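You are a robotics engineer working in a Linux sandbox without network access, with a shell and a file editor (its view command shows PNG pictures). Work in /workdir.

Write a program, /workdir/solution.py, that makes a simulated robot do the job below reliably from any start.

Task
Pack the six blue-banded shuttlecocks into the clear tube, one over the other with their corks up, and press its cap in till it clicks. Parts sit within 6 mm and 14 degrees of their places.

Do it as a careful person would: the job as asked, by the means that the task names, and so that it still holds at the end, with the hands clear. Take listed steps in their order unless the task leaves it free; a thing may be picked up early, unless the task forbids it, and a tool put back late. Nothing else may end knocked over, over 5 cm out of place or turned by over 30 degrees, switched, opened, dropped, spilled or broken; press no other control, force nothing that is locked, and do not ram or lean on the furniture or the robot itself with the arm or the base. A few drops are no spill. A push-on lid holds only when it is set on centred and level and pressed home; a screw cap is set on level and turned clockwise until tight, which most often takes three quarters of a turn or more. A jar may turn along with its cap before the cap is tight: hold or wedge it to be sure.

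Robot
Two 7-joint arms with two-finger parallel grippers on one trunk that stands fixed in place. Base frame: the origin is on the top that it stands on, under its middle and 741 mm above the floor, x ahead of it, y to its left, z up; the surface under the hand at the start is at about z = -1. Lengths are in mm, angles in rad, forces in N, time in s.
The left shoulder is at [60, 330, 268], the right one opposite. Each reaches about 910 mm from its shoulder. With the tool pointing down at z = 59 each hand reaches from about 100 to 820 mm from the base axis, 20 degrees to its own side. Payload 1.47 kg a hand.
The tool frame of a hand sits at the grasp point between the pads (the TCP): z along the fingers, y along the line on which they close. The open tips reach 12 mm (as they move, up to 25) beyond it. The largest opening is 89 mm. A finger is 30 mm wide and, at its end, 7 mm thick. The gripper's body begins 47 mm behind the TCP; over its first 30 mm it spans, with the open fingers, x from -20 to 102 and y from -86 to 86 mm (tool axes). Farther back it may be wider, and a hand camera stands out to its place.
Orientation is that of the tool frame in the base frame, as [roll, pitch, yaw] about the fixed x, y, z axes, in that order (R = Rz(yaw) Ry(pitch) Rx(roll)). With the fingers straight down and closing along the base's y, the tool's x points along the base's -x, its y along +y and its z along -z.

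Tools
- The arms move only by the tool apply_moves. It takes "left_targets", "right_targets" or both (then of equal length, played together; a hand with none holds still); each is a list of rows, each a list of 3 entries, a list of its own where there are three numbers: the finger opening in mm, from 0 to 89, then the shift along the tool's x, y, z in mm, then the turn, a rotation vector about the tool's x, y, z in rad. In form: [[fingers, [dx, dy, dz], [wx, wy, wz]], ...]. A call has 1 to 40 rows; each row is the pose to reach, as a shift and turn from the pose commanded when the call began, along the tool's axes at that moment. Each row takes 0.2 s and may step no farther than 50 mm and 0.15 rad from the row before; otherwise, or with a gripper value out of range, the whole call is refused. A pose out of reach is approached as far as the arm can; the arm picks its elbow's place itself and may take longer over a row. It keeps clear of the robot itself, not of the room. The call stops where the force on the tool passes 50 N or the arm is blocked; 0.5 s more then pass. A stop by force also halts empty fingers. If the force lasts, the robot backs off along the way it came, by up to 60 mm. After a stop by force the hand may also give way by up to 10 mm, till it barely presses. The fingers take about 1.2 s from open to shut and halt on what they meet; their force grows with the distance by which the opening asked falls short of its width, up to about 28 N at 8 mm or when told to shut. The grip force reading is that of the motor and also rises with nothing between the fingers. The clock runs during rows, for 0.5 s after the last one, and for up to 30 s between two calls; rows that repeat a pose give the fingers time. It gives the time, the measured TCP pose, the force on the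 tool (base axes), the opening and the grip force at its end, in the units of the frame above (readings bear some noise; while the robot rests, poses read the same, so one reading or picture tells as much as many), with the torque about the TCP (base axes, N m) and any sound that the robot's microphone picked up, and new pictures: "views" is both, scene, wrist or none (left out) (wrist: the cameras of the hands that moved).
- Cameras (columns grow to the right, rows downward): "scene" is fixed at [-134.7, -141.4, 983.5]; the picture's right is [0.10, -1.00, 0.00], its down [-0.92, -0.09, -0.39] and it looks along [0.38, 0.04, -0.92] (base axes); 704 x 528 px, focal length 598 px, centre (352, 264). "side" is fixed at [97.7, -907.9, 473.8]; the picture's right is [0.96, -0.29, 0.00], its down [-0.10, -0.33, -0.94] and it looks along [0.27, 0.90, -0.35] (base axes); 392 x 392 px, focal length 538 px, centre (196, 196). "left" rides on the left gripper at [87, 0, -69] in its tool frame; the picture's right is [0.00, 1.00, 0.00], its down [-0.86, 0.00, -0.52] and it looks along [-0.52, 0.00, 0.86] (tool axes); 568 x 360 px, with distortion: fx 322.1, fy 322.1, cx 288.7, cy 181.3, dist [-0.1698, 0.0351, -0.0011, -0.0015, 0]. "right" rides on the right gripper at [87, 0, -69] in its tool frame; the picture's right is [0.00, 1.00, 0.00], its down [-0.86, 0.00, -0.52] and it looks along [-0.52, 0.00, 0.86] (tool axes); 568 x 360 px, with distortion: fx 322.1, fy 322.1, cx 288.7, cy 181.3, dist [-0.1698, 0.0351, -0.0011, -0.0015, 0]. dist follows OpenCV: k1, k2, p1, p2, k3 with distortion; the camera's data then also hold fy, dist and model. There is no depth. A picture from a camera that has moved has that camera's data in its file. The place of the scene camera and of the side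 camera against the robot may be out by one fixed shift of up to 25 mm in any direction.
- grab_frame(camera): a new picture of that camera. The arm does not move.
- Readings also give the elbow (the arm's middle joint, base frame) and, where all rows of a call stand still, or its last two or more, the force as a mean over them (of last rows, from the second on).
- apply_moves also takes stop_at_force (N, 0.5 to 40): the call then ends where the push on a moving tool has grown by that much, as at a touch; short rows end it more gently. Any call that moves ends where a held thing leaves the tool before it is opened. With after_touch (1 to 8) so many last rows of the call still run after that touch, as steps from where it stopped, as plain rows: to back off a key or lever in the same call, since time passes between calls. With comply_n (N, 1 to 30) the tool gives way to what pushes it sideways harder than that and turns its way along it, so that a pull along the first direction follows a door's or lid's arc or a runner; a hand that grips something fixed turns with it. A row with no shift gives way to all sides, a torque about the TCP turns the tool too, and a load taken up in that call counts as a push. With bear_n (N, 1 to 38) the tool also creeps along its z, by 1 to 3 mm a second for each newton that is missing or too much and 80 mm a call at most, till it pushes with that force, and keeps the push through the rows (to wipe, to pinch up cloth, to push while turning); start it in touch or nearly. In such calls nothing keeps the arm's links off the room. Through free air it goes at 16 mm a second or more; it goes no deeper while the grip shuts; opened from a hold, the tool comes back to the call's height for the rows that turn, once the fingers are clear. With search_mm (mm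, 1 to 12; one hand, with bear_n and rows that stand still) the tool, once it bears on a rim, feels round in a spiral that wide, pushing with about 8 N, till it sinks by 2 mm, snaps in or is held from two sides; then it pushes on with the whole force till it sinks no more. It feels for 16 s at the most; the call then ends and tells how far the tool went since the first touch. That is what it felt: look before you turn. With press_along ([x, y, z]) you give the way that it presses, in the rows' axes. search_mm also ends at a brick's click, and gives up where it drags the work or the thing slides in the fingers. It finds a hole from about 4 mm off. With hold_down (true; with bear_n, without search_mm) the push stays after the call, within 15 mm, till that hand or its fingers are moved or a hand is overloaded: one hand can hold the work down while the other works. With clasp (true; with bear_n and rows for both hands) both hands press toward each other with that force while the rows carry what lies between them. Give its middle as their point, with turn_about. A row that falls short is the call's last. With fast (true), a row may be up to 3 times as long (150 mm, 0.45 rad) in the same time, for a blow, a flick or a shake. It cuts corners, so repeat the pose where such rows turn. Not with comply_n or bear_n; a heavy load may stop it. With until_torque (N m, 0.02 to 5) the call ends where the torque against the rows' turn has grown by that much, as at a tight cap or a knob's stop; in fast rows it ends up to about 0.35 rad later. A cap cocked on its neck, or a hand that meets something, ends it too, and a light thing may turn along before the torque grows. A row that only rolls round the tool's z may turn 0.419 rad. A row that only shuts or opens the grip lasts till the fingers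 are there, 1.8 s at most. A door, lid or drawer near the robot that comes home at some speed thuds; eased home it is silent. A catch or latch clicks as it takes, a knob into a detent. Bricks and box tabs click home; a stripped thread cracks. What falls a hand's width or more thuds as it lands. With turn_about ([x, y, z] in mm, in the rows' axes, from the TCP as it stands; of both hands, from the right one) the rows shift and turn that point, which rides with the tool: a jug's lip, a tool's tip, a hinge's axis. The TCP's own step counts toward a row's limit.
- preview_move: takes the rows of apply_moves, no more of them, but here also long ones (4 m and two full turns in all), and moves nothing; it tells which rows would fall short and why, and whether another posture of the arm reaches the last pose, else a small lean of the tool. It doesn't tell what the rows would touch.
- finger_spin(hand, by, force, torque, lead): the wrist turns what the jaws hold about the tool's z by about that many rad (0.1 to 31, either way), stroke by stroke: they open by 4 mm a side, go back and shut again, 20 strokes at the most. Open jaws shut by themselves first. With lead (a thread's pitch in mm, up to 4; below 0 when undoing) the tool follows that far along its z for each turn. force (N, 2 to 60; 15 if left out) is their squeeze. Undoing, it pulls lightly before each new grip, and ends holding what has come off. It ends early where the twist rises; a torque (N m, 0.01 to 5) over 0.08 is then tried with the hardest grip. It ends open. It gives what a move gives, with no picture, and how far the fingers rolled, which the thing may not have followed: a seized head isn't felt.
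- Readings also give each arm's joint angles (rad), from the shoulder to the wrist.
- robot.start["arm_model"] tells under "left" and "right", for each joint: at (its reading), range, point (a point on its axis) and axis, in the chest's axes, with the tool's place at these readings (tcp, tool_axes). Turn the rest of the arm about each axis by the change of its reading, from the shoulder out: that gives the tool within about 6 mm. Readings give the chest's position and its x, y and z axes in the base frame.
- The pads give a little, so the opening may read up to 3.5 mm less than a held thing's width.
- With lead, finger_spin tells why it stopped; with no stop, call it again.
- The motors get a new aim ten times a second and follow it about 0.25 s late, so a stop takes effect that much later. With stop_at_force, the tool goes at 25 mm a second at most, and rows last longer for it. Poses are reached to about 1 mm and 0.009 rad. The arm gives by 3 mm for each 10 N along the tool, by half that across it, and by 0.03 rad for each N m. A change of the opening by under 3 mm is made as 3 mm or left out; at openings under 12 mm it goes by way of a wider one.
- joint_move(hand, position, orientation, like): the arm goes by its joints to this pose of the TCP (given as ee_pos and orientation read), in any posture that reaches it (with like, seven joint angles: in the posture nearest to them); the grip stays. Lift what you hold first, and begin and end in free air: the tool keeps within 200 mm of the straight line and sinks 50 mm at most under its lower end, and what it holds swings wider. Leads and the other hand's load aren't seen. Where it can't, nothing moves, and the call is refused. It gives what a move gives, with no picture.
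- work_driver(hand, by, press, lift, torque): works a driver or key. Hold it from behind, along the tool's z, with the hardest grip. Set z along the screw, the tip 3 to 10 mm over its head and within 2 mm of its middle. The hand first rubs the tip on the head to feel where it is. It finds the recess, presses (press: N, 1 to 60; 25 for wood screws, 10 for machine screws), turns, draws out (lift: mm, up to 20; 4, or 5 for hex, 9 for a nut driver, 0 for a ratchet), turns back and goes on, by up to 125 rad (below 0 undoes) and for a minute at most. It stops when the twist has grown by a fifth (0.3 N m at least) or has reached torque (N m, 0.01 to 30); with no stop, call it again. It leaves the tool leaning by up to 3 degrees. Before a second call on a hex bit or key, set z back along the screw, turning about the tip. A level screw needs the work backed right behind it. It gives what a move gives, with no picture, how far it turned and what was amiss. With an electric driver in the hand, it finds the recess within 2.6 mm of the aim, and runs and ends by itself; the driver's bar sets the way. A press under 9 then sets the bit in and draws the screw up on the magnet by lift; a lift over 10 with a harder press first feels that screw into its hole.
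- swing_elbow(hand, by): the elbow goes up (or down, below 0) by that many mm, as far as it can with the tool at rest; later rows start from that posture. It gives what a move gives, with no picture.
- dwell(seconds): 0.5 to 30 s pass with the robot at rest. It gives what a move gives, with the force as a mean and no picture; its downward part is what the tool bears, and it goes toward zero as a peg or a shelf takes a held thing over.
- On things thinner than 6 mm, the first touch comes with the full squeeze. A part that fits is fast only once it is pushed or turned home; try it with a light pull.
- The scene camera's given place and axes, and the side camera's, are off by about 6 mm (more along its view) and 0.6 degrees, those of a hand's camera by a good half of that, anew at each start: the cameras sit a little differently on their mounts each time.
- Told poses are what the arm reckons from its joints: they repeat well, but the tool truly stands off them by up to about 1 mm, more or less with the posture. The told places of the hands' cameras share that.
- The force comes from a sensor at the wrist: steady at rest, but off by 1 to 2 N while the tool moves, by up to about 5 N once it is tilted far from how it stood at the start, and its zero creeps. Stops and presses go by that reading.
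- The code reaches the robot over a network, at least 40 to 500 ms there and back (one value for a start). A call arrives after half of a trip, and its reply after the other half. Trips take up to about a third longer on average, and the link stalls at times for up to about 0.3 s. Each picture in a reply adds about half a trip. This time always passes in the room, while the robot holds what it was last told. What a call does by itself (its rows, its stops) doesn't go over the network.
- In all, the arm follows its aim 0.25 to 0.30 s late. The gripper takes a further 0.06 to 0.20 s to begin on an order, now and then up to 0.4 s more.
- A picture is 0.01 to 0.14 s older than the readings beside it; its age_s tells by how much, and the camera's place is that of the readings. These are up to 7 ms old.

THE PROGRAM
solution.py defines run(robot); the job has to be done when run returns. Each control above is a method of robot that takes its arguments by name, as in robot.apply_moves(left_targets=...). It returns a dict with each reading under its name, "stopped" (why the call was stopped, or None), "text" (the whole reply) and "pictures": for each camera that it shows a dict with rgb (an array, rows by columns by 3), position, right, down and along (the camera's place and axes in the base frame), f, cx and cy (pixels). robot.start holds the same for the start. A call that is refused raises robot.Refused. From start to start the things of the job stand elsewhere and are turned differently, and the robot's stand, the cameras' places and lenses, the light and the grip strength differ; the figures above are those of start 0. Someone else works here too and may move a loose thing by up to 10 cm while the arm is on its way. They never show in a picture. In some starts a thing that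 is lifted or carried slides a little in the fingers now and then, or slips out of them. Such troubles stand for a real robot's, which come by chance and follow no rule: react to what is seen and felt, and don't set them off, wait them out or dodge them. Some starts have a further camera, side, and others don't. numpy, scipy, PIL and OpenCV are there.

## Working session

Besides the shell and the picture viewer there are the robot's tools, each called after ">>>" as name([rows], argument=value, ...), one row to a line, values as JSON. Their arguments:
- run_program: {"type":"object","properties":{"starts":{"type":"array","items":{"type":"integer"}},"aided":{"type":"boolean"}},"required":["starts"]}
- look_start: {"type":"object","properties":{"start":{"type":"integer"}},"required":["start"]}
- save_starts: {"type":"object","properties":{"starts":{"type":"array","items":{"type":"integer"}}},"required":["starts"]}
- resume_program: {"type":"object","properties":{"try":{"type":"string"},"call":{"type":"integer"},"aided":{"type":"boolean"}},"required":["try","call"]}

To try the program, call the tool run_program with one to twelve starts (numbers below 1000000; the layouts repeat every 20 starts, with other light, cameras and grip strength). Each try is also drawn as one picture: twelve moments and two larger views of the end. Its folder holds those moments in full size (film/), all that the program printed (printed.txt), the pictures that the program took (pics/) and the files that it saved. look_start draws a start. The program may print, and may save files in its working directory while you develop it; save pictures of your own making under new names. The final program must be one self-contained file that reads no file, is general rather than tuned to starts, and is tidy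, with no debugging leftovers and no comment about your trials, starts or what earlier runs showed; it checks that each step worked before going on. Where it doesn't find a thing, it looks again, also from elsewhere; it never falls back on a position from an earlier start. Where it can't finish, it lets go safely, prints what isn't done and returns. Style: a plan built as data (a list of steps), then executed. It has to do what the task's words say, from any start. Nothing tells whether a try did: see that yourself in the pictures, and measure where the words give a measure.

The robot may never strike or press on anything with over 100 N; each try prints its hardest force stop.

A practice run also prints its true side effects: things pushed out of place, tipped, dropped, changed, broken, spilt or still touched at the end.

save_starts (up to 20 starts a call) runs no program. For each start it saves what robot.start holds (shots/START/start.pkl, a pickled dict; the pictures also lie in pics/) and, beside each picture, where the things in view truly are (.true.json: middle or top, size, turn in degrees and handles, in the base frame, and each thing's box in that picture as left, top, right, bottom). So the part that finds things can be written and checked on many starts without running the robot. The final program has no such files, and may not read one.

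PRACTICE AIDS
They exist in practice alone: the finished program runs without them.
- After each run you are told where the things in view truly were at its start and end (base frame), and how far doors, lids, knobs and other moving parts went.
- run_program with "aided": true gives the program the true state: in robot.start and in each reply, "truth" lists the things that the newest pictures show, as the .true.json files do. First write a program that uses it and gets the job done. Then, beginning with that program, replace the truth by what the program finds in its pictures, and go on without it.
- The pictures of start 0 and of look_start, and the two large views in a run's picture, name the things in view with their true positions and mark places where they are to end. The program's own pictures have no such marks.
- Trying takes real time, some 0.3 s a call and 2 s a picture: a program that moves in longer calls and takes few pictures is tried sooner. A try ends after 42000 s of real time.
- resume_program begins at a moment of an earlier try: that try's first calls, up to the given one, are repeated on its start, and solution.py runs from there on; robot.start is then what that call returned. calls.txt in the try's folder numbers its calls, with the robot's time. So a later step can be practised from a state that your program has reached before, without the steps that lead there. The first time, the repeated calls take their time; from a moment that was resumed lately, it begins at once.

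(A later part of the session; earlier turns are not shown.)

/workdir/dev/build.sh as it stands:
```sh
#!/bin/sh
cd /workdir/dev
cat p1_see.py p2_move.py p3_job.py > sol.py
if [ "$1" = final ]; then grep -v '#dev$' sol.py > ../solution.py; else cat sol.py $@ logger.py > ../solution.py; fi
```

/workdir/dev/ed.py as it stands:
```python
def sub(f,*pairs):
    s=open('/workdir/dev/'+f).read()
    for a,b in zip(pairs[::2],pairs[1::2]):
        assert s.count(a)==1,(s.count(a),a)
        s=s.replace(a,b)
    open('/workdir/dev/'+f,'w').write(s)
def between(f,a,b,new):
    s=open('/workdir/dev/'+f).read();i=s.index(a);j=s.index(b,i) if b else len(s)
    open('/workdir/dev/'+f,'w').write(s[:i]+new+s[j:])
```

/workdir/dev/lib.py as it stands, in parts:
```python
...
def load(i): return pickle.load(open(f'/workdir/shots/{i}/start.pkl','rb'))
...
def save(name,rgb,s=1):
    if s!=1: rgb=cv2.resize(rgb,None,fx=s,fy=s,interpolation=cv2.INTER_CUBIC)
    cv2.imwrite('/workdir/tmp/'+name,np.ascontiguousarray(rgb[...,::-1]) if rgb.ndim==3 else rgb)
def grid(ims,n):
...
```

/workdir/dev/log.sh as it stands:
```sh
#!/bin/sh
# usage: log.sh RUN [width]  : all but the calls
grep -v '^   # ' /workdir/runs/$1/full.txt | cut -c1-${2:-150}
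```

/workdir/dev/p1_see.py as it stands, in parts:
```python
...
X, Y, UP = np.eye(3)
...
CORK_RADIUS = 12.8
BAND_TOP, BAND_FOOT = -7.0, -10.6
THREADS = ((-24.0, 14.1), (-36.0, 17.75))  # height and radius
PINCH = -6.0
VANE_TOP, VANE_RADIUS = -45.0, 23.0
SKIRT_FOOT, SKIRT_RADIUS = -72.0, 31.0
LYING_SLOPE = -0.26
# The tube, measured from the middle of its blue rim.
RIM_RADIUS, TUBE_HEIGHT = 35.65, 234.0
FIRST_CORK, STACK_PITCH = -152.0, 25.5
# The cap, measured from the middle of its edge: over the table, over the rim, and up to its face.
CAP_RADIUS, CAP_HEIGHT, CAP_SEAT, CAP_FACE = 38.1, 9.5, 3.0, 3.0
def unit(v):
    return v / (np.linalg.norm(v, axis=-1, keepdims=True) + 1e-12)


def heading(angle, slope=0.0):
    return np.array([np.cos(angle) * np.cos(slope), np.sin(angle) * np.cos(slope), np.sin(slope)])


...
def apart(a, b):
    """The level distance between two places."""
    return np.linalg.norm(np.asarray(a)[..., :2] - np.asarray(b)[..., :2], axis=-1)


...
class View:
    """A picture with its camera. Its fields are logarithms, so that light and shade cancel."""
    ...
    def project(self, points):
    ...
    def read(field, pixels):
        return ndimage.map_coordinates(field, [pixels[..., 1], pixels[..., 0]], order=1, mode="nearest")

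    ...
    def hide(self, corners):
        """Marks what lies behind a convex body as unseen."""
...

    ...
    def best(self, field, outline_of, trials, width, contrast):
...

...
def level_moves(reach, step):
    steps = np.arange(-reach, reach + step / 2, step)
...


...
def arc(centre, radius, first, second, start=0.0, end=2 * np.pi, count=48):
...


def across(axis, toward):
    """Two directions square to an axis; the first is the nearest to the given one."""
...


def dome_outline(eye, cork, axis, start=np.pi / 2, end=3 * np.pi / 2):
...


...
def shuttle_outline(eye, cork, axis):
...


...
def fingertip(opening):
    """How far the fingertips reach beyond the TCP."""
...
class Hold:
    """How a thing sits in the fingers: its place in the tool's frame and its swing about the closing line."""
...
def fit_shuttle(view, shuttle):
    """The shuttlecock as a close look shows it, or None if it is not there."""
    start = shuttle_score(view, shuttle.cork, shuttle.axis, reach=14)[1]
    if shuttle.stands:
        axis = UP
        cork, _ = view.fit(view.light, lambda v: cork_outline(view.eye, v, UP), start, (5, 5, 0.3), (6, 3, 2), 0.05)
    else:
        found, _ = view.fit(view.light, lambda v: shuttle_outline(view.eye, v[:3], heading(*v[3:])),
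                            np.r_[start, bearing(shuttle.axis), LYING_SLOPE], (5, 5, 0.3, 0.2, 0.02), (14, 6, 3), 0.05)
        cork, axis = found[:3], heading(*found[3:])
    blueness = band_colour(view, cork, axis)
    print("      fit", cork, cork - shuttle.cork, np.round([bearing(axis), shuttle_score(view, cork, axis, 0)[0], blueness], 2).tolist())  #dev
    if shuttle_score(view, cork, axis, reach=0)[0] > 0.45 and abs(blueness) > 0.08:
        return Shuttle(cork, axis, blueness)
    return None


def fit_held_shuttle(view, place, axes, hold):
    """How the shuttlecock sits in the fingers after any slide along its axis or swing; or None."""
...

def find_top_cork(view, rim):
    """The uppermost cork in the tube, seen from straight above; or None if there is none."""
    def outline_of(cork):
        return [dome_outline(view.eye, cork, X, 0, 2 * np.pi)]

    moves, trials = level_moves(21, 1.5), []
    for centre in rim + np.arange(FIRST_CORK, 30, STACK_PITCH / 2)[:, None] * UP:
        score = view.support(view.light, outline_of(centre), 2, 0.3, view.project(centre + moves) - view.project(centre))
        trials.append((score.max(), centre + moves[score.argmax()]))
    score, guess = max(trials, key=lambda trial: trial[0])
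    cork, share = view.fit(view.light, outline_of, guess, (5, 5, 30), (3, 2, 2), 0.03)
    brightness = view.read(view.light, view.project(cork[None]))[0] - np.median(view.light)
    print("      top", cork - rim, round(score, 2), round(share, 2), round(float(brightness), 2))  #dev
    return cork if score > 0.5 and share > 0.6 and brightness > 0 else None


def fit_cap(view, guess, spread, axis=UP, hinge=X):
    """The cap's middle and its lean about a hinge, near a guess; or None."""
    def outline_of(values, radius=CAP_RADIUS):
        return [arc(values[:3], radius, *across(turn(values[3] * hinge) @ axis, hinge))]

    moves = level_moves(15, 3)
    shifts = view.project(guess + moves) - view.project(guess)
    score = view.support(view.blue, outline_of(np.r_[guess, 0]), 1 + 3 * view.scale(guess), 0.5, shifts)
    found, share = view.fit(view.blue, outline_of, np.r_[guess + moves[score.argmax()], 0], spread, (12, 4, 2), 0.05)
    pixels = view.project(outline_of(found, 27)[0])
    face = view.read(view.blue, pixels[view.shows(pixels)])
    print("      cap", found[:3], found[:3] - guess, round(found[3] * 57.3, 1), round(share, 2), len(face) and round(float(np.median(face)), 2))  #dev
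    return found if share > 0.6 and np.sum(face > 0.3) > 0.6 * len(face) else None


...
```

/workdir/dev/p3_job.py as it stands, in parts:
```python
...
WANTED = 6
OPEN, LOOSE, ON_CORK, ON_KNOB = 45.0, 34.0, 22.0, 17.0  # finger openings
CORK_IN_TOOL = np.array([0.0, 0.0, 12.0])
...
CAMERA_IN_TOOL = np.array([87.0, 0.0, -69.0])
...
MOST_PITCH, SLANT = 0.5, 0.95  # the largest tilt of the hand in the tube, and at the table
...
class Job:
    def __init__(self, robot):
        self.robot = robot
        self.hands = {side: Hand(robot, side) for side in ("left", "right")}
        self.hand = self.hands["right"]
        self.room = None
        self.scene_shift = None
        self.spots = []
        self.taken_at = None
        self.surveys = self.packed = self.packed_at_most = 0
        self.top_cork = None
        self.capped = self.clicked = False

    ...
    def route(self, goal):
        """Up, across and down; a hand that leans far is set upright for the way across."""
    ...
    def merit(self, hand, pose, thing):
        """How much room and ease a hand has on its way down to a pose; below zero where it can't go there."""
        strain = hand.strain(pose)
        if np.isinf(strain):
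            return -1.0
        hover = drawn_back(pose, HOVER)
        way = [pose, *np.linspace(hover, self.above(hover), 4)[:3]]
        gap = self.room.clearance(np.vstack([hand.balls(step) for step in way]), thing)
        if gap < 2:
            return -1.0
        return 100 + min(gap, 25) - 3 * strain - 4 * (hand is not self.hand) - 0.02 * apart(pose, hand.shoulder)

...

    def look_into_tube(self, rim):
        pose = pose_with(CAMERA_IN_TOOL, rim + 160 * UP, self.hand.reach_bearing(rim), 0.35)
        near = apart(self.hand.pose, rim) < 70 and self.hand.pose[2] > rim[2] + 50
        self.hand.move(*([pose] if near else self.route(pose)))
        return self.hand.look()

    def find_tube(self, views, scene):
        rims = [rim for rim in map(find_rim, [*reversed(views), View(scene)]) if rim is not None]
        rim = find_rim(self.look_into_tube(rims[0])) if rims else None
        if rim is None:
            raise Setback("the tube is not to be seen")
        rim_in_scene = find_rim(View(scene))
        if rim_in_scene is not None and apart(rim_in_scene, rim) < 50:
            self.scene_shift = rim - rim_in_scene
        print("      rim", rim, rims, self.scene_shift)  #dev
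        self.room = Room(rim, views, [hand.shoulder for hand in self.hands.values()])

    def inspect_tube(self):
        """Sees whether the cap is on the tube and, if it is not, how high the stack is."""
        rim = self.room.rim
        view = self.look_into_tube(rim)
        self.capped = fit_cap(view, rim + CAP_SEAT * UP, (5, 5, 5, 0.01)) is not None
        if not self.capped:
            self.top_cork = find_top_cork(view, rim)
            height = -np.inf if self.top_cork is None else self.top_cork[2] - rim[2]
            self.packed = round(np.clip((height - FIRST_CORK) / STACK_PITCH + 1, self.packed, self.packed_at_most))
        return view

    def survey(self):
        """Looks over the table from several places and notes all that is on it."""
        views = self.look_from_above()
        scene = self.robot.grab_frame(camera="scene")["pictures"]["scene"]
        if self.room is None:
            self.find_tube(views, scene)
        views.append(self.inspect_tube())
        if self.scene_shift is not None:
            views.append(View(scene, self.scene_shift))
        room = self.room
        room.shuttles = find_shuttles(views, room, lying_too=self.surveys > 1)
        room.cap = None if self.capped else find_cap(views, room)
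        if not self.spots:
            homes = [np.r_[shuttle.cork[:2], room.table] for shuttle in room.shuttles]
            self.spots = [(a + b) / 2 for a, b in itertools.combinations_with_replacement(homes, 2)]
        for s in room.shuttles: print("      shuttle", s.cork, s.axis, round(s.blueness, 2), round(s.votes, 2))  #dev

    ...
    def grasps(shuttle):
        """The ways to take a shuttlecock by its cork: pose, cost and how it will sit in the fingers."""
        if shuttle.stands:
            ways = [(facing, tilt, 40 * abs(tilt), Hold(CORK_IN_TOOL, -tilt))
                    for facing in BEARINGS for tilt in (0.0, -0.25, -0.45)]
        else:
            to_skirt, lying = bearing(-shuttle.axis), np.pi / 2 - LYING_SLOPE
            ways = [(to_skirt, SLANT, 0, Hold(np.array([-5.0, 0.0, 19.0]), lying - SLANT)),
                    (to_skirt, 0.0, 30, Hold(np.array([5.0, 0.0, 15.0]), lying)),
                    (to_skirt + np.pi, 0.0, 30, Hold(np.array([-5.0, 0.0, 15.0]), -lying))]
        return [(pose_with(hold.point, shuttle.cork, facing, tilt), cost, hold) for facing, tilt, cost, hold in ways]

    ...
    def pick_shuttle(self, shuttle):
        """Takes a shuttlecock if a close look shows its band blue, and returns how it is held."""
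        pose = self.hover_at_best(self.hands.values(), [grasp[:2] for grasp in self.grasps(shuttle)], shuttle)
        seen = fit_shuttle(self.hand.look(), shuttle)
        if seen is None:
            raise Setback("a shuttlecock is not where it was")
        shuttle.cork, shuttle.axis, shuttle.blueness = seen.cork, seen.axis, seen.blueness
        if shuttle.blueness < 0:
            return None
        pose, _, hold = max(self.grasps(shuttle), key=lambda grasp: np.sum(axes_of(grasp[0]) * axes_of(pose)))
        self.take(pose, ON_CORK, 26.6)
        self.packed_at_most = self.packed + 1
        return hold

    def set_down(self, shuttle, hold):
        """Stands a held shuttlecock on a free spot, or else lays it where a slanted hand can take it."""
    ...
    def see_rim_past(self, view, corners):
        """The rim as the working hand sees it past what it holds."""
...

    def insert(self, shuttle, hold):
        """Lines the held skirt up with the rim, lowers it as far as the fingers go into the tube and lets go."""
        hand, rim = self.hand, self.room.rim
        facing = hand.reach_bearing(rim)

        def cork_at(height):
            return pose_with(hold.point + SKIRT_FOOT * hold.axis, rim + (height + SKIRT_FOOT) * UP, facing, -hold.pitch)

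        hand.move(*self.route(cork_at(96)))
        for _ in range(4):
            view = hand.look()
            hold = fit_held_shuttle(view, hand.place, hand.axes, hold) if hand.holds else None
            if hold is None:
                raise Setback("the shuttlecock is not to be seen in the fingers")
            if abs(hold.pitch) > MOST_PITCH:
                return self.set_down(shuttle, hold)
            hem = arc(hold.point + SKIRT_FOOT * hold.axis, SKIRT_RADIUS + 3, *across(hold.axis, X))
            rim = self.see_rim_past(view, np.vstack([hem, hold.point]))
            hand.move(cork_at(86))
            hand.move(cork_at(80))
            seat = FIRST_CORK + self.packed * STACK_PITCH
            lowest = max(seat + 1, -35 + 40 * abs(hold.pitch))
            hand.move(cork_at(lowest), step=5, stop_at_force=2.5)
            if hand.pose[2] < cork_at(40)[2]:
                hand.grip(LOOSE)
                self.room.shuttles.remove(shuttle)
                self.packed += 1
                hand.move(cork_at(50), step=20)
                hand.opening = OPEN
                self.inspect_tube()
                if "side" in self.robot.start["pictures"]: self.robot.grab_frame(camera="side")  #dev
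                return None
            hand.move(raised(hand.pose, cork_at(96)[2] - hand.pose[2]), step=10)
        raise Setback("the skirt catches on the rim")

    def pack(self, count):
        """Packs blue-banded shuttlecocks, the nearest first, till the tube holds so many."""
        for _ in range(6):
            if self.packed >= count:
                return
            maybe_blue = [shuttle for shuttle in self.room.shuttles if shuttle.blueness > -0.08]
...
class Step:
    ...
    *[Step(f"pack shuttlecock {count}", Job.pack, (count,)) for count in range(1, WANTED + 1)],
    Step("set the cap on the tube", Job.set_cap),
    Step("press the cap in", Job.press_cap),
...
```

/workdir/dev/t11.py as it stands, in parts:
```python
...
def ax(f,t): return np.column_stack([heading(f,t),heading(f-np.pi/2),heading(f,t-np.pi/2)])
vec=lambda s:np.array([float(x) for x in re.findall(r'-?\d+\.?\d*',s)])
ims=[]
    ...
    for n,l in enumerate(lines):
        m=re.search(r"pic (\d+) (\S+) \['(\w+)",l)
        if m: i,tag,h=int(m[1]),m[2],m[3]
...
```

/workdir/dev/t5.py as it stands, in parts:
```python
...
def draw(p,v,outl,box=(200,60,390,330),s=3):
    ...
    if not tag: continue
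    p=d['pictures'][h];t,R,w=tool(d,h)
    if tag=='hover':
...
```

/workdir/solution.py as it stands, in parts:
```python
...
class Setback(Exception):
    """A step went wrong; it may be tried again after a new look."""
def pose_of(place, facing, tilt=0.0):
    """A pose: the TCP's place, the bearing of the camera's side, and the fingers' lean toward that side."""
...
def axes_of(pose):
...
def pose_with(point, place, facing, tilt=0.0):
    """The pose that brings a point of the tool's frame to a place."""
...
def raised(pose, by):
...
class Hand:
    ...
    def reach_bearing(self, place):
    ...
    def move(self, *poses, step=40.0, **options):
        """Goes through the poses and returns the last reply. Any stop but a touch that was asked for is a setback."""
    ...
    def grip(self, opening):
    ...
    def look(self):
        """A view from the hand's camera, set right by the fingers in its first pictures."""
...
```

```bash
cd /workdir/dev; python - <<'E'
from ed import *
sub('p1_see.py','((-24.0, 14.1), (-36.0, 17.75))','((-24.0, 14.85), (-36.0, 18.55))','-7.0, -10.6','-7.0, -10.75',
 'PINCH = -6.0\n','PINCH = -6.0  # where it swings in the fingers\n','-152.0, 25.5','-149.0, 25.0')
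between('p1_see.py','def find_top_cork','def fit_cap','''def find_top_cork(views, rim):
    """The uppermost cork in the tube, from two views through its mouth; or None if there is none."""
    def support(view, centre):
        outline = [dome_outline(view.eye, centre, X, 0, 2 * np.pi)]
        return view.support(view.light, outline, 2, 0.4, view.project(centre + moves) - view.project(centre))

    moves, trials = level_moves(18, 1), []
    for centre in rim + np.arange(FIRST_CORK - 12, 40, 3)[:, None] * UP:
        score = np.mean([support(view, centre) for view in views], axis=0)
        trials.append((score.max(), centre + moves[score.argmax()]))
    score, cork = max(trials, key=lambda trial: trial[0])
    bright = all(view.read(view.light, view.project(cork[None])) > np.median(view.light) - 0.2 for view in views)
    print("      top", cork - rim, round(score, 2), np.round([view.read(view.light, view.project(cork[None]))[0] - np.median(view.light) for view in views], 2) * 100)  #dev
    return cork if score > 0.45 and bright else None


''')
sub('p3_job.py','45.0, 34.0, 22.0, 17.0','45.0, 32.0, 22.0, 17.0',
 'self.hand = self.hands["right"]','self.hand = self.hands["left"]',
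 'self.surveys = self.packed = self.packed_at_most = 0','self.surveys = self.packed = 0',
 '- 4 * (hand is not self.hand) - 0.02 * apart(pose, hand.shoulder)','- 18 * (hand is not self.hand)',
 '40 * abs(tilt), Hold','60 * abs(tilt), Hold',
 '''        self.packed_at_most = self.packed + 1
        return hold
''','''        return Hold((shuttle.cork - self.hand.place) @ self.hand.axes * [1, 0, 1], hold.pitch)
''',
 '''        if self.room is None:
            self.find_tube(views, scene)
        views.append(self.inspect_tube())
''','''        if self.room is None:
            self.find_tube(views, scene)
        views += self.inspect_tube()
''')
between('p3_job.py','    def look_into_tube','    def find_tube','''    def look_into_tube(self, rim, aside=0.0):
        pose = pose_with(CAMERA_IN_TOOL + aside * Y, rim + 170 * UP, self.hand.reach_bearing(rim), 0.35)
        near = apart(self.hand.pose, rim) < 80 and self.hand.pose[2] > rim[2] + 50
        self.hand.move(*([pose] if near else self.route(pose)))
        return self.hand.look()

''')
between('p3_job.py','    def inspect_tube','    def survey','''    def inspect_tube(self):
        """Sees whether the cap is on the tube and, if it is not, how high the stack is."""
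        rim = self.room.rim
        views = [self.look_into_tube(rim, aside) for aside in (-35, 35)]
        self.capped = all(fit_cap(view, rim + CAP_SEAT * UP, (5, 5, 5, 0.01)) is not None for view in views)
        self.top_cork = None if self.capped else find_top_cork(views, rim)
        if self.top_cork is not None:
            self.packed = round((self.top_cork[2] - rim[2] - FIRST_CORK) / STACK_PITCH) + 1
        return views

''')
between('p3_job.py','    def insert','    # The cap','''    def insert(self, shuttle, hold):
        """Lines the held skirt up with the rim, lowers it as far as the fingers go into the tube and lets go."""
        hand, rim = self.hand, self.room.rim
        facing = hand.reach_bearing(rim)

        def skirt_at(height):
            return pose_with(hold.point + SKIRT_FOOT * hold.axis, rim + height * UP, facing, -hold.pitch)

        hand.move(*self.route(skirt_at(24)))
        for nudge in (0.0, 2.0, -2.0, 4.0, -4.0):
            view = hand.look()
            hold = fit_held_shuttle(view, hand.place, hand.axes, hold) if hand.holds else None
            if hold is None:
                raise Setback("the shuttlecock is not to be seen in the fingers")
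            if abs(hold.pitch) > MOST_PITCH:
                return self.set_down(shuttle, hold)
            hem = arc(hold.point + SKIRT_FOOT * hold.axis, SKIRT_RADIUS + 3, *across(hold.axis, X))
            rim = self.see_rim_past(view, np.vstack([hem, hold.point])) + nudge * heading(facing)
            hand.move(skirt_at(14))
            hand.move(skirt_at(8))
            hand.move(skirt_at(-10), step=2, stop_at_force=2)
            print("      entry", nudge, (hand.place + hand.axes @ (hold.point + SKIRT_FOOT * hold.axis) - rim) @ axes_of(pose_of(rim, facing)))  #dev
            if hand.pose[2] < skirt_at(-8)[2]:
                if "probe" in globals(): probe(hand, skirt_at, hold, rim, facing)  #dev
                deepest = rim[2] - 8 + 32 * abs(hold.pitch)
                return self.release(shuttle, raised(skirt_at(0), deepest - skirt_at(0)[2]))
            hand.move(raised(hand.pose, 22), step=10)
        raise Setback("the skirt catches on the rim")

    def release(self, shuttle, pose):
        """Lets a shuttlecock go in the tube, where the fingers have room to open, and sees the stack grow."""
        hand, before = self.hand, self.packed
        if hand.move(pose, step=5, stop_at_force=2.5)["stopped"]:
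            hand.move(raised(hand.pose, 8))
        hand.grip(LOOSE)
        if hand.width < LOOSE - 1.5:
            hand.grip(hand.width - 3)
        self.room.shuttles.remove(shuttle)
        self.packed += 1
        hand.move(raised(hand.pose, 65), step=20)
        hand.opening = OPEN
        self.inspect_tube()
        if self.top_cork is None or self.packed <= before:
            raise Setback("the stack has not grown")

    def pack_next(self):
        """Deals with the nearest shuttlecock that may be blue-banded: packs it, or first stands it up."""
        maybe_blue = [shuttle for shuttle in self.room.shuttles if shuttle.blueness > -CLEAR_COLOUR]
        if not maybe_blue:
            raise Setback("no further blue-banded shuttlecock is to be seen")
        shuttle = min(maybe_blue, key=lambda s: (s.blueness < CLEAR_COLOUR, not s.stands, apart(s.cork, self.room.rim)))
        hold = self.pick_shuttle(shuttle)
        if hold is not None:
            place = self.insert if abs(hold.pitch) < MOST_PITCH else self.set_down
            place(shuttle, hold)

    def pack(self, count):
        """Packs blue-banded shuttlecocks till the tube holds so many."""
        for _ in range(6):
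            if self.packed >= count:
                return
            self.pack_next()
        raise Setback("the stack does not grow")

    def check_packed(self):
        self.survey()
        if any(shuttle.blueness > CLEAR_COLOUR for shuttle in self.room.shuttles):
            print("      blue left")  #dev
        if self.packed != WANTED:
            raise Setback(f"the stack stands {self.packed} high")

''')
sub('p3_job.py','''    Step("set the cap on''','''    Step("check the stack", Job.check_packed),
    Step("set the cap on''')
sub('p1_see.py','abs(blueness) > 0.08','abs(blueness) > CLEAR_COLOUR','LYING_SLOPE = -0.26\n','LYING_SLOPE = -0.26\nCLEAR_COLOUR = 0.08  # the least evidence that tells a band\'s colour\n')
E
./build.sh; python -c "import ast;ast.parse(open('../solution.py').read())"
```

```text
(no output)
```

>>> run_program(starts=[0,1,2,4], aided=true)

```text
start 0: the program ran to its end; ended at 320 s after 180 calls; force stops 0; side effects: none; picture: runs/012_start0/film.png
truly, at the start (base frame, mm): 
truly, at the end (base frame, mm): blue-banded shuttlecock middle [361.0, -139.0, 78.0], turned -134.0 degrees; blue-banded shuttlecock middle [360.0, -139.0, 128.0], turned -32.0 degrees; blue-banded shuttlecock middle [360.0, -140.0, 178.0], turned 32.0 degrees; blue-banded shuttlecock middle [361.0, -139.0, 103.0], turned 87.0 degrees; blue-banded shuttlecock middle [360.0, -139.0, 53.0], turned -69.0 degrees; blue-banded shuttlecock middle [359.0, -140.0, 153.0], turned -103.0 degrees; blue tube cap middle [361.0, -139.0, 240.0], turned -33.0 degrees; bare shuttlecock head middle [337.0, 412.0, 52.0], turned -90.0 degrees; green-banded shuttlecock middle [278.0, -364.0, 41.0], turned 145.0 degrees; leaflet middle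 [576.0, 413.0, 132.0], turned -90.0 degrees; flight feather middle [359.0, 305.0, 36.0], turned 0.0 degrees; flight feather middle [298.0, 304.0, 36.0], turned 0.0 degrees; flight feather middle [358.0, 273.0, 36.0], turned 0.0 degrees
pack shuttlecock 6: the stack has not grown
Done: the shuttlecocks are packed and the cap has clicked home.

start 1: the program ran to its end; ended at 339 s after 195 calls; force stops 0; side effects: none; picture: runs/012_start1/film.png
truly, at the start (base frame, mm): 
truly, at the end (base frame, mm): blue-banded shuttlecock middle [308.0, -137.0, 179.0], turned -139.0 degrees; blue-banded shuttlecock middle [309.0, -137.0, 154.0], turned -67.0 degrees; blue-banded shuttlecock middle [309.0, -138.0, 104.0], turned 7.0 degrees; blue-banded shuttlecock middle [310.0, -139.0, 79.0], turned 65.0 degrees; blue-banded shuttlecock middle [310.0, -137.0, 54.0], turned -138.0 degrees; blue-banded shuttlecock middle [310.0, -138.0, 129.0], turned -49.0 degrees; blue tube cap middle [310.0, -138.0, 241.0], turned 123.0 degrees; bare shuttlecock head middle [416.0, 402.0, 53.0], turned -103.0 degrees; spoilt feather middle [394.0, -625.0, 16.0], turned -103.0 degrees; spoilt feather middle [417.0, -635.0, 16.0], turned -100.0 degrees; waste tray middle [422.0, -647.0, 27.0], turned -103.0 degrees; flight feather middle [352.0, 306.0, 37.0], turned -13.0 degrees; spoilt feather middle [432.0, -643.0, 16.0], turned -103.0 degrees; green-banded shuttlecock middle [176.0, -338.0, 42.0], turned 132.0 degrees; spoilt feather middle [454.0, -652.0, 16.0], turned -100.0 degrees; flight feather middle [412.0, 293.0, 37.0], turned -13.0 degrees
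Done: the shuttlecocks are packed and the cap has clicked home.

start 2: the program ran to its end; ended at 351 s after 163 calls; force stops 0; side effects: none; picture: runs/012_start2/film.png
truly, at the start (base frame, mm): 
truly, at the end (base frame, mm): blue-banded shuttlecock middle [347.0, -112.0, 77.0], turned -91.0 degrees; blue-banded shuttlecock middle [347.0, -111.0, 127.0], turned -13.0 degrees; blue-banded shuttlecock middle [347.0, -113.0, 177.0], turned 27.0 degrees; blue-banded shuttlecock middle [346.0, -111.0, 102.0], turned 150.0 degrees; blue-banded shuttlecock middle [347.0, -113.0, 52.0], turned 175.0 degrees; blue-banded shuttlecock middle [347.0, -112.0, 152.0], turned -58.0 degrees; blue tube cap middle [347.0, -112.0, 239.0], turned 136.0 degrees; leaflet middle [513.0, 456.0, 131.0], turned -85.0 degrees; bare shuttlecock head middle [275.0, 433.0, 51.0], turned -85.0 degrees; green-banded shuttlecock middle [283.0, -344.0, 40.0], turned 150.0 degrees; flight feather middle [306.0, 329.0, 35.0], turned 5.0 degrees; flight feather middle [245.0, 323.0, 35.0], turned 5.0 degrees; flight feather middle [308.0, 297.0, 35.0], turned 5.0 degrees; flight feather middle [248.0, 291.0, 35.0], turned 5.0 degrees
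Done: the shuttlecocks are packed and the cap has clicked home.

start 4: the program ran to its end; ended at 340 s after 159 calls; force stops 0; side effects: none; picture: runs/012_start4/film.png
truly, at the start (base frame, mm): 
truly, at the end (base frame, mm): 
pack shuttlecock 5: a shuttlecock is not where it was
pack shuttlecock 5: a shuttlecock is not where it was
pack shuttlecock 5: a shuttlecock is not where it was
pack shuttlecock 5: a shuttlecock is not where it was
pack shuttlecock 5: a shuttlecock is not where it was
Not done: pack shuttlecock 5; pack shuttlecock 6; check the stack; set the cap on the tube; press the cap in; take the hands away
```

```bash
cd /workdir/dev; for s in 0 1 2; do echo S$s; ./log.sh 012_start$s 110 | grep -E 'held \[|entry|top|chose|^pack|^set|^press'; done | cut -c5-; ./log.sh 012_start4 120 | grep -v 'cap \[' | sed -n '1,16p;42,72p'
```

```text
  top [ -4.   1. -89.] 0.32 [-57. -40.]
  chose right [ 406.  -236.    82.3] [6.02, 0.0] 110 of 40 gap 12 roll 0.5
  held [-0.2 -0.5 -0.3  0. ] 0.87
  entry 0.0 [0.4 0.1 9.9]
  top [   0.    1. -146.] 0.93 [54. 54.]
  chose right [ 192.  -132.    82.3] [1.05, 0.0] 113 of 97 gap 13 roll 0.1
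  held [ 0.4  0.  -0.1 -0.1] 0.92
  entry 0.0 [-0.6  0.5 10.3]
  top [  -1.    0. -122.] 0.94 [62. 60.]
  chose left [ 206.  -236.    82.3] [4.97, 0.0] 107 of 66 gap 47 roll 0.0
  held [ 2.3 -0.5  0.1  0.4] 0.72
  entry 0.0 [ 0.2  0.2 10.2]
  top [ -3.   0. -77.] 0.63 [23. 29.]
  chose left [248.   30.   82.3] [5.24, 0.0] 125 of 116 gap 54 roll 0.0
  held [-0.4 -0.2 -0.2  1.2] 0.7
  entry 0.0 [-0.5  0.2  9.1]
  top [ -2.   0. -56.] 0.48 [24. 30.]
  chose right [ 412.  -354.    82.3] [0.0, 0.0] 107 of 61 gap 91 roll 0.1
  held [ 1.1  0.2 -0.2  0.3] 0.84
  entry 0.0 [-0.5 -0.   9.7]
  top [ -2.  -1. -50.] 0.71 [72. 74.]
 shuttlecock 6: the stack has not grown
  top [ -3.  -1. -47.] 0.71 [73. 73.]
  chose right [370.  104.   82.3] [1.05, 0.0] 125 of 118 gap 62 roll 0.1
  held [ 1.1  0.  -0.3  0.4] 0.89
  entry 0.0 [-0.2 -0.1  9.4]
  top [ -2.   0. -26.] 0.64 [73. 74.]
  top [ -2.   0. -23.] 0.63 [73. 73.]
  chose right [132.  -10.   37.8] [0.26, 0.0] 113 of 12 gap 17 roll 1.1

  top [ 12. -16.  25.] 0.36 [-59. -28.]
  chose right [ 330.6 -241.5   82.7] [5.76, -0.25] 108 of 42 gap 26 roll 0.6
  held [ 0.  -0.6 -0.1 -0.1] 0.81
  entry 0.0 [-0.2  0.5  9.9]
  top [   0.    3. -143.] 0.95 [49. 47.]
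  chose right [ 154.6 -219.5   81.9] [1.05, -0.45] 98 of 44 gap 30 roll 0.1
  held [-0.5  1.3 -0.6  0. ] 0.69
  entry 0.0 [-0.1 -0.2  9.7]
  top [   2.    0. -119.] 0.96 [55. 58.]
  chose right [396.   94.   83.1] [0.79, 0.0] 125 of 118 gap 70 roll 0.1
  held [-0.3 -0.4 -0.2  0.1] 0.86
  entry 0.0 [ 1.1 -1.   5.5]
  held [ 0.2  0.1  0.1 -0.3] 0.86
  entry 2.0 [ 0.2 -0.6 -4.6]
  held [ 6.   0.1 -0.3  0.4] 0.86
  entry -2.0 [1.  0.5 9.9]
  top [ -3.   1. -95.] 0.86 [54. 57.]
  chose right [ 304.  -408.    83.1] [6.02, 0.0] 125 of 52 gap 25 roll 0.0
  held [-0.3 -0.4  0.1 -0.1] 0.89
  entry 0.0 [-0.1  0.   9.4]
  top [  0.   1. -74.] 0.7 [72. 74.]
  chose right [226.  142.   83.1] [1.31, 0.0] 125 of 111 gap 99 roll 0.1
  held [-1.4 -0.7 -0.3  0.2] 0.85
  entry 0.0 [ 0.5 -0.   9.8]
  top [ -1.   2. -50.] 0.74 [71. 76.]
  chose right [244.   -8.   83.1] [1.05, 0.0] 125 of 98 gap 40 roll 0.0
  held [-0.1 -0.2  0.1  0.3] 0.89
  entry 0.0 [1.1 0.  4.5]
  held [-0.5 -0.2 -0.3  0.5] 0.88
  entry 2.0 [ 0.8 -0.   1.2]
  held [0.6 0.4 0.2 0.5] 0.87
  entry -2.0 [ 0.8  0.3 10. ]
  top [ -3.   1. -26.] 0.68 [72. 74.]
  top [ -3.   1. -26.] 0.69 [70. 74.]
  chose left [ 182.  -112.    38.6] [5.24, 0.0] 106 of 16 gap 33 roll 0.3

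  top [-9. 16.  4.] 0.27 [-33. -48.]
  chose right [ 318.  -236.    79.8] [0.52, 0.0] 124 of 64 gap 31 roll 0.2
  held [ 1.   0.4 -0.1  0. ] 0.78
  entry 0.0 [0.2 0.4 9.9]
  top [   1.   -1. -140.] 0.95 [48. 51.]
  chose right [256.   -8.   79.8] [1.05, 0.0] 125 of 86 gap 27 roll 0.0
  held [ 0.7  0.5 -0.2  0.5] 0.85
  entry 0.0 [ 0.2 -0.2  9.9]
  top [   0.    0. -122.] 0.9 [57. 59.]
  chose right [ 220.9 -239.2   79.4] [0.26, -0.25] 109 of 63 gap 25 roll 0.2
  held [-0.4 -1.5 -0.1  0.1] 0.79
  entry 0.0 [ 0.3 -0.2 10.8]
  top [ -3.   3. -98.] 0.78 [55. 60.]
  chose right [144.  -10.   79.8] [0.52, 0.0] 123 of 100 gap 31 roll 0.8
  held [-0.1 -0.7  0.   0.5] 0.83
  entry 0.0 [ 0.1 -0.4 10.3]
  top [ -1.   1. -74.] 0.68 [70. 71.]
  chose right [ 382.  -340.    79.8] [0.0, 0.0] 125 of 61 gap 59 roll 0.0
  held [ 1.9 -0.4 -0.3  0.6] 0.86
  entry 0.0 [ 0.4  0.1 10.1]
  top [ -1.   1. -44.] 0.62 [71. 72.]
  chose right [268.  150.   79.8] [1.05, 0.0] 125 of 113 gap 90 roll 0.1
  held [-0.2 -0.2 -0.2  0.5] 0.88
  entry 0.0 [-0.5  0.3 10.1]
  top [ -1.   0. -23.] 0.57 [71. 71.]
  top [ -1.   0. -26.] 0.58 [70. 71.]
  chose right [ 238.  -122.    35.3] [2.36, 0.0] 108 of 17 gap 13 roll 1.5
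== look over the table
      mount [-5.7  2.7  0.2]
      mount [ 4.   1.5 -0. ]
      mount [ 4.4  1.2 -0.3]
      mount [ 3.9  1.3 -0.3]
      rim [376.1 -76.  224.7] [array([376.3, -74.9, 221.8]), array([380.2, -79.3, 225.9]), array([373.1, -70.6, 225.9]),
      top [-10.  15.   7.] 0.32 [-22. -46.]
      cap votes [([134.0, -92.0], 1.82), ([588.0, -126.0], 0.23), ([594.0, -78.0], 0.07)]
      shuttle [ 482.  -276.    62.7] [0. 0. 1.] 0.71 2.5
      shuttle [ 414.  -174.    62.7] [0. 0. 1.] 0.38 2.11
      shuttle [ 346.  -312.    62.7] [0. 0. 1.] -0.5 1.83
      shuttle [354.  162.   62.7] [0. 0. 1.] 0.21 1.25
      shuttle [188.  130.   62.7] [0. 0. 1.] 0.49 1.11
      shuttle [ 280.  -204.    62.7] [0. 0. 1.] 0.29 1.09
      shuttle [356.   52.   62.7] [0. 0. 1.] -0.12 0.9
      shuttle [230.   14.   62.7] [0. 0. 1.] 0.15 0.68
      rim off [-0.   0.4  0. ]
      entry 0.0 [ 0.4  0.5 10.3]
      top [  0.  -1. -77.] 0.76 [74. 77.]
== pack shuttlecock 5
      chose right [354.  162.   74.7] [1.05, 0.0] 125 of 112 gap 57 roll 0.0
      fit [353.5 157.2  62.7] [-0.5 -4.8  0.1] [0.0, 0.41, 0.41]
pack shuttlecock 5: a shuttlecock is not where it was
      mount [-5.6  2.4  0.3]
      top [  0.   0. -74.] 0.72 [72. 77.]
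      cap votes [([130.0, -90.0], 2.23), ([588.0, -140.0], 0.09)]
      shuttle [ 350.  -314.    62.7] [0. 0. 1.] -0.38 1.81
      shuttle [188.  130.   62.7] [0. 0. 1.] 0.8 1.56
      shuttle [352.  156.   62.7] [0. 0. 1.] 0.22 1.3
      shuttle [356.   52.   62.7] [0. 0. 1.] -0.17 1.01
      chose right [352.  156.   74.7] [1.05, 0.0] 125 of 115 gap 52 roll 0.0
      fit [353.5 157.2  62.7] [1.5 1.2 0.1] [0.0, 0.42, 0.4]
pack shuttlecock 5: a shuttlecock is not where it was
      mount [-5.4  3.   0.2]
      top [  0.   0. -77.] 0.76 [73. 76.]
      cap votes [([134.0, -94.0], 1.79), ([588.0, -138.0], 0.11)]
      shuttle [ 346.  -314.    62.7] [0. 0. 1.] -0.45 2.21
      shuttle [354.  160.   62.7] [0. 0. 1.] 0.22 1.45
      shuttle [188.  130.   62.7] [0. 0. 1.] 0.72 1.41
      shuttle [356.   46.   62.7] [0. 0. 1.] -0.2 0.84
      chose right [354.  160.   74.7] [1.05, 0.0] 125 of 113 gap 61 roll 0.0
      fit [353.3 157.1  62.7] [-0.7 -2.9  0.1] [0.0, 0.43, 0.4]
pack shuttlecock 5: a shuttlecock is not where it was
      top [  0.  -1. -77.] 0.76 [74. 77.]
      cap votes [([134.0, -94.0], 1.79), ([586.0, -126.0], 0.24), ([594.0, -78.0], 0.07)]
      shuttle [ 346.  -312.    62.7] [0. 0. 1.] -0.47 1.74
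      shuttle [188.  130.   62.7] [0. 0. 1.] 0.82 1.42
```

```bash
cd /workdir/dev; cat > rl.py <<'E'
from t5 import *
import re,sys,io,contextlib,glob
def hidef(v,t,R,w):
    inner, tip = w / 2 - 1, fingertip(w) + 2
    finger = np.array([(x, inner + y, z) for x in (-17, 16) for y, z in ((0, tip), (10, tip), (0, -45), (32, -45))])
    for side in (1, -1): v.hide(t + (finger * [1, side, 1]) @ R.T)
vec=lambda s:np.array([float(x) for x in re.findall(r'-?\d+\.?\d*',s)])
class Run:
    def __init__(s,name):
        s.L=pickle.load(open(f'../runs/{name}/log.pkl','rb'));s.lines=open(f'../runs/{name}/full.txt').read().split('\n')
        s.MM={'left':[],'right':[]};s.ev=[];s.rim=None
        for n,l in enumerate(s.lines):
            m=re.search(r"pic (\d+) (\S+) \['(\w+)",l)
            if m: i,h=int(m[1]),m[3]
            if l.startswith('      mount ['): s.MM[h].append(vec(l))
            if l.startswith('      rim ['): s.rim=vec(l)[:3];s.shift=vec(l)[-3:]
            if l.startswith('      '): s.ev.append((i,l.strip()))
    def pic(s,i): return list(s.L[i][1]['pictures'].values())[0]
    def tool(s,i): d=s.L[i][1];return tool(d,list(d['pictures'])[0])
    def view(s,i):
        h=list(s.L[i][1]['pictures'])[0]
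        if h not in s.MM: return View(s.pic(i),s.shift)
        t,R,w=s.tool(i);v=View(s.pic(i),R@np.median(s.MM[h] or [np.zeros(3)],0));hidef(v,t,R,w);return v
    def events(s,pre): return [(i,l) for i,l in s.ev if l.startswith(pre)]
def crop(p,v,at,outl,half=70,s=2,text=''):
    u=v.project(at).astype(int);u=np.clip(u,half,v.size-half)
    im=draw(p,v,outl,(u[0]-half,u[1]-half,u[0]+half,u[1]+half),s);cv2.putText(im,text,(2,12),0,.42,(255,255,0),1);return im
def quiet(f,*a,**k):
    o=io.StringIO()
    with contextlib.redirect_stdout(o): r=f(*a,**k)
    return r,o.getvalue().strip()
E
cat > t13.py <<'E'
from rl import *
ims=[]
r=Run('012_start0')
for i,l in r.events('top')[2:8]:
    c=vec(l)[:3]+r.rim
    for j in(i-1,i):
        v=r.view(j);ims.append(crop(r.pic(j),v,c,[dome_outline(v.eye,c,X,0,2*np.pi)[::2]],45,3,l[:30]))
r=Run('012_start4')
for i,l in r.events('fit')[:6]:
    c=vec(l)[:3];v=r.view(i);ims.append(cv2.resize(crop(r.pic(i),v,c-30*UP,shuttle_outline(v.eye,c,UP),80,2,l[-18:]),(270,270),interpolation=cv2.INTER_AREA))
lib.save('a.png',lib.grid(ims,6))
E
python t13.py
```

```text
(no output)
```

View /workdir/tmp/a.png

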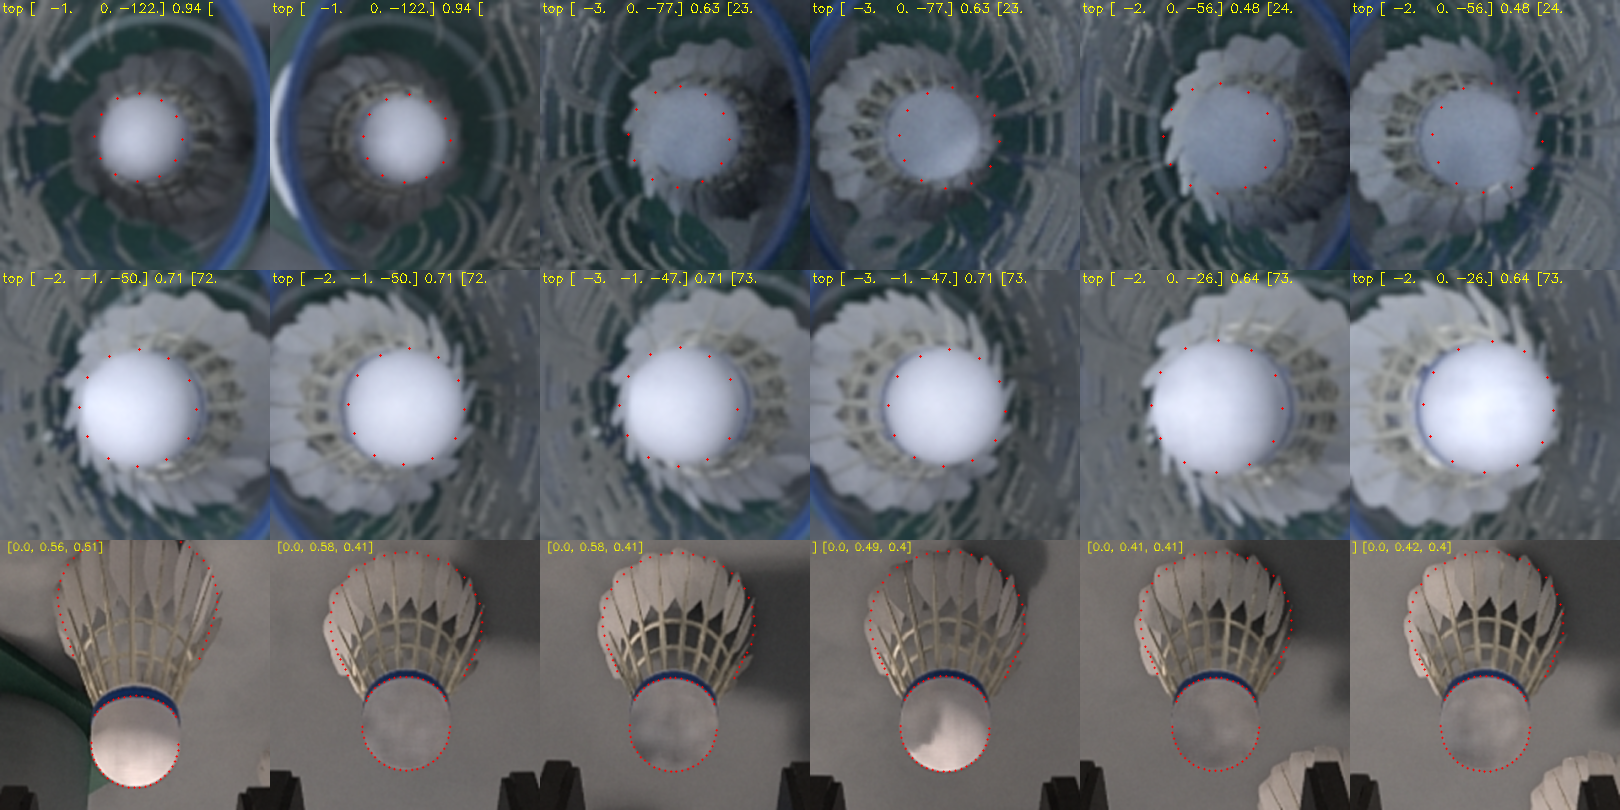

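```bash
cd /workdir/dev; cat > t14.py <<'E'
from rl import *
def sweep(views,rim,rad,sig):
    cells=level_moves(rad,.7);cells=cells[np.linalg.norm(cells,axis=1)<rad]
    H=np.arange(-260,30,1.)
    P=[unit(v.read(v.light-cv2.GaussianBlur(v.light,(0,0),sig),v.project(rim+cells+H[:,None,None]*UP))) for v in views]
    s=np.sum(P[0]*P[1],1);k=s.argmax()
    return '%5d %.2f %.2f'%(H[k],s[k],s[np.abs(H-H[k])>13].max())
def smooth(views,rim):
    moves=level_moves(12,1);best=[]
    G=[np.minimum(np.hypot(*np.gradient(v.light)),.06) for v in views]
    def tang(v,c,r):
        px=v.project(arc(c,r,X,Y,count=64))+(v.project(c+moves)-v.project(c))[:,None]
        a=v.read(v.light,px)[:,:-1];a=a-ndimage.uniform_filter1d(a,5,axis=1,mode='wrap')
        return np.minimum(np.abs(a),.03).mean(1)/.03
    for z in np.arange(-164,30,3):
        c=rim+z*UP
        s=np.mean([tang(v,c-5*UP,15)-tang(v,c-5*UP,11.3) for v in views],0);best.append((s.max(),z,moves[s.argmax()]))
    b=max(best,key=lambda t:t[0])
    return '%5d %.2f %.2f'%(b[1],b[0],max(t[0] for t in best if abs(t[1]-b[1])>13))
for st in sys.argv[1:]:
  r=Run(st)
  for i,l in r.events('top')[:8]:
    V=[r.view(i-1),r.view(i)]
    print(st[4:],i,'%5d'%vec(l)[2],'|',sweep(V,r.rim,20,2),'|',sweep(V,r.rim,15,3),'|',sweep(V,r.rim,34,3),'|',smooth(V,r.rim))
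E
python t14.py 012_start0 012_start1 012_start2 012_start4
```

```text
start0 7   -89 |  -229 0.76 0.61 |  -227 0.89 0.74 |  -227 0.76 0.67 |   -56 0.29 0.29
start0 11  -146 |  -148 0.33 0.24 |  -150 0.73 0.44 |  -224 0.31 0.31 |  -152 0.63 0.49
start0 15  -122 |  -128 0.27 0.19 |  -126 0.74 0.49 |  -174 0.25 0.19 |  -113 0.58 0.57
start0 19   -77 |  -108 0.17 0.14 |  -109 0.51 0.41 |  -175 0.49 0.27 |  -104 0.62 0.57
start0 23   -56 |  -115 0.10 0.10 |   -65 0.19 0.18 |  -153 0.37 0.13 |   -74 0.61 0.52
start0 27   -50 |  -260 0.24 0.18 |  -260 0.40 0.24 |  -122 0.39 0.17 |   -44 0.70 0.60
start0 33   -47 |  -253 0.19 0.17 |  -252 0.30 0.22 |  -122 0.39 0.13 |   -47 0.73 0.51
start0 37   -26 |  -234 0.27 0.17 |  -235 0.37 0.27 |   -98 0.45 0.11 |   -23 0.68 0.49
start1 7    25 |  -236 0.28 0.25 |  -235 0.46 0.40 |  -221 0.44 0.38 |  -116 0.28 0.27
start1 11  -143 |  -152 0.24 0.17 |  -150 0.65 0.45 |  -156 0.23 0.19 |  -143 0.55 0.52
start1 15  -119 |  -115 0.28 0.19 |  -118 0.67 0.51 |  -181 0.30 0.26 |  -122 0.59 0.55
start1 21   -95 |  -102 0.24 0.15 |  -101 0.57 0.25 |  -166 0.51 0.31 |   -98 0.59 0.49
start1 25   -74 |   -93 0.12 0.11 |   -76 0.32 0.26 |  -146 0.45 0.22 |   -77 0.60 0.50
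start1 29   -50 |    21 0.13 0.12 |   -52 0.30 0.22 |  -123 0.43 0.14 |   -41 0.64 0.53
start1 35   -26 |  -235 0.11 0.09 |   -22 0.21 0.13 |   -99 0.28 0.13 |   -26 0.62 0.40
start1 41   -26 |   -47 0.11 0.09 |   -24 0.24 0.10 |   -98 0.25 0.11 |   -26 0.64 0.42
start2 7     4 |  -230 0.35 0.25 |  -229 0.54 0.45 |  -227 0.52 0.45 |   -95 0.27 0.26
start2 11  -140 |  -147 0.41 0.29 |  -147 0.74 0.56 |  -216 0.32 0.30 |  -149 0.54 0.48
start2 15  -122 |  -125 0.32 0.16 |  -125 0.75 0.48 |  -171 0.33 0.24 |  -122 0.53 0.47
start2 19   -98 |   -96 0.23 0.23 |   -97 0.74 0.42 |  -169 0.52 0.31 |   -98 0.50 0.42
start2 23   -74 |  -109 0.18 0.12 |   -74 0.44 0.21 |  -143 0.42 0.22 |   -74 0.52 0.43
start2 27   -44 |    22 0.13 0.08 |   -46 0.24 0.18 |  -121 0.51 0.20 |   -44 0.64 0.49
start2 31   -23 |  -196 0.26 0.21 |  -250 0.32 0.26 |   -95 0.36 0.19 |   -20 0.59 0.41
start2 37   -26 |  -194 0.16 0.14 |   -25 0.23 0.17 |   -96 0.35 0.20 |   -26 0.58 0.41
start4 7     7 |  -227 0.71 0.58 |  -226 0.87 0.71 |  -210 0.51 0.30 |    22 0.31 0.29
start4 11  -146 |  -179 0.25 0.19 |  -147 0.55 0.38 |  -220 0.24 0.17 |  -158 0.63 0.60
start4 15  -116 |  -161 0.17 0.15 |  -116 0.49 0.41 |  -187 0.23 0.18 |  -131 0.68 0.62
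start4 19   -95 |   -98 0.17 0.08 |   -99 0.54 0.21 |  -171 0.42 0.26 |   -98 0.68 0.57
start4 23   -77 |   -97 0.17 0.11 |   -78 0.42 0.25 |  -146 0.33 0.25 |   -74 0.65 0.52
start4 30   -74 |  -100 0.15 0.12 |   -78 0.43 0.28 |  -146 0.30 0.22 |   -74 0.64 0.49
start4 37   -77 |   -80 0.16 0.13 |   -78 0.42 0.25 |  -143 0.29 0.18 |   -71 0.61 0.54
start4 44   -77 |  -107 0.13 0.11 |   -78 0.43 0.26 |  -143 0.32 0.21 |   -68 0.66 0.58
```

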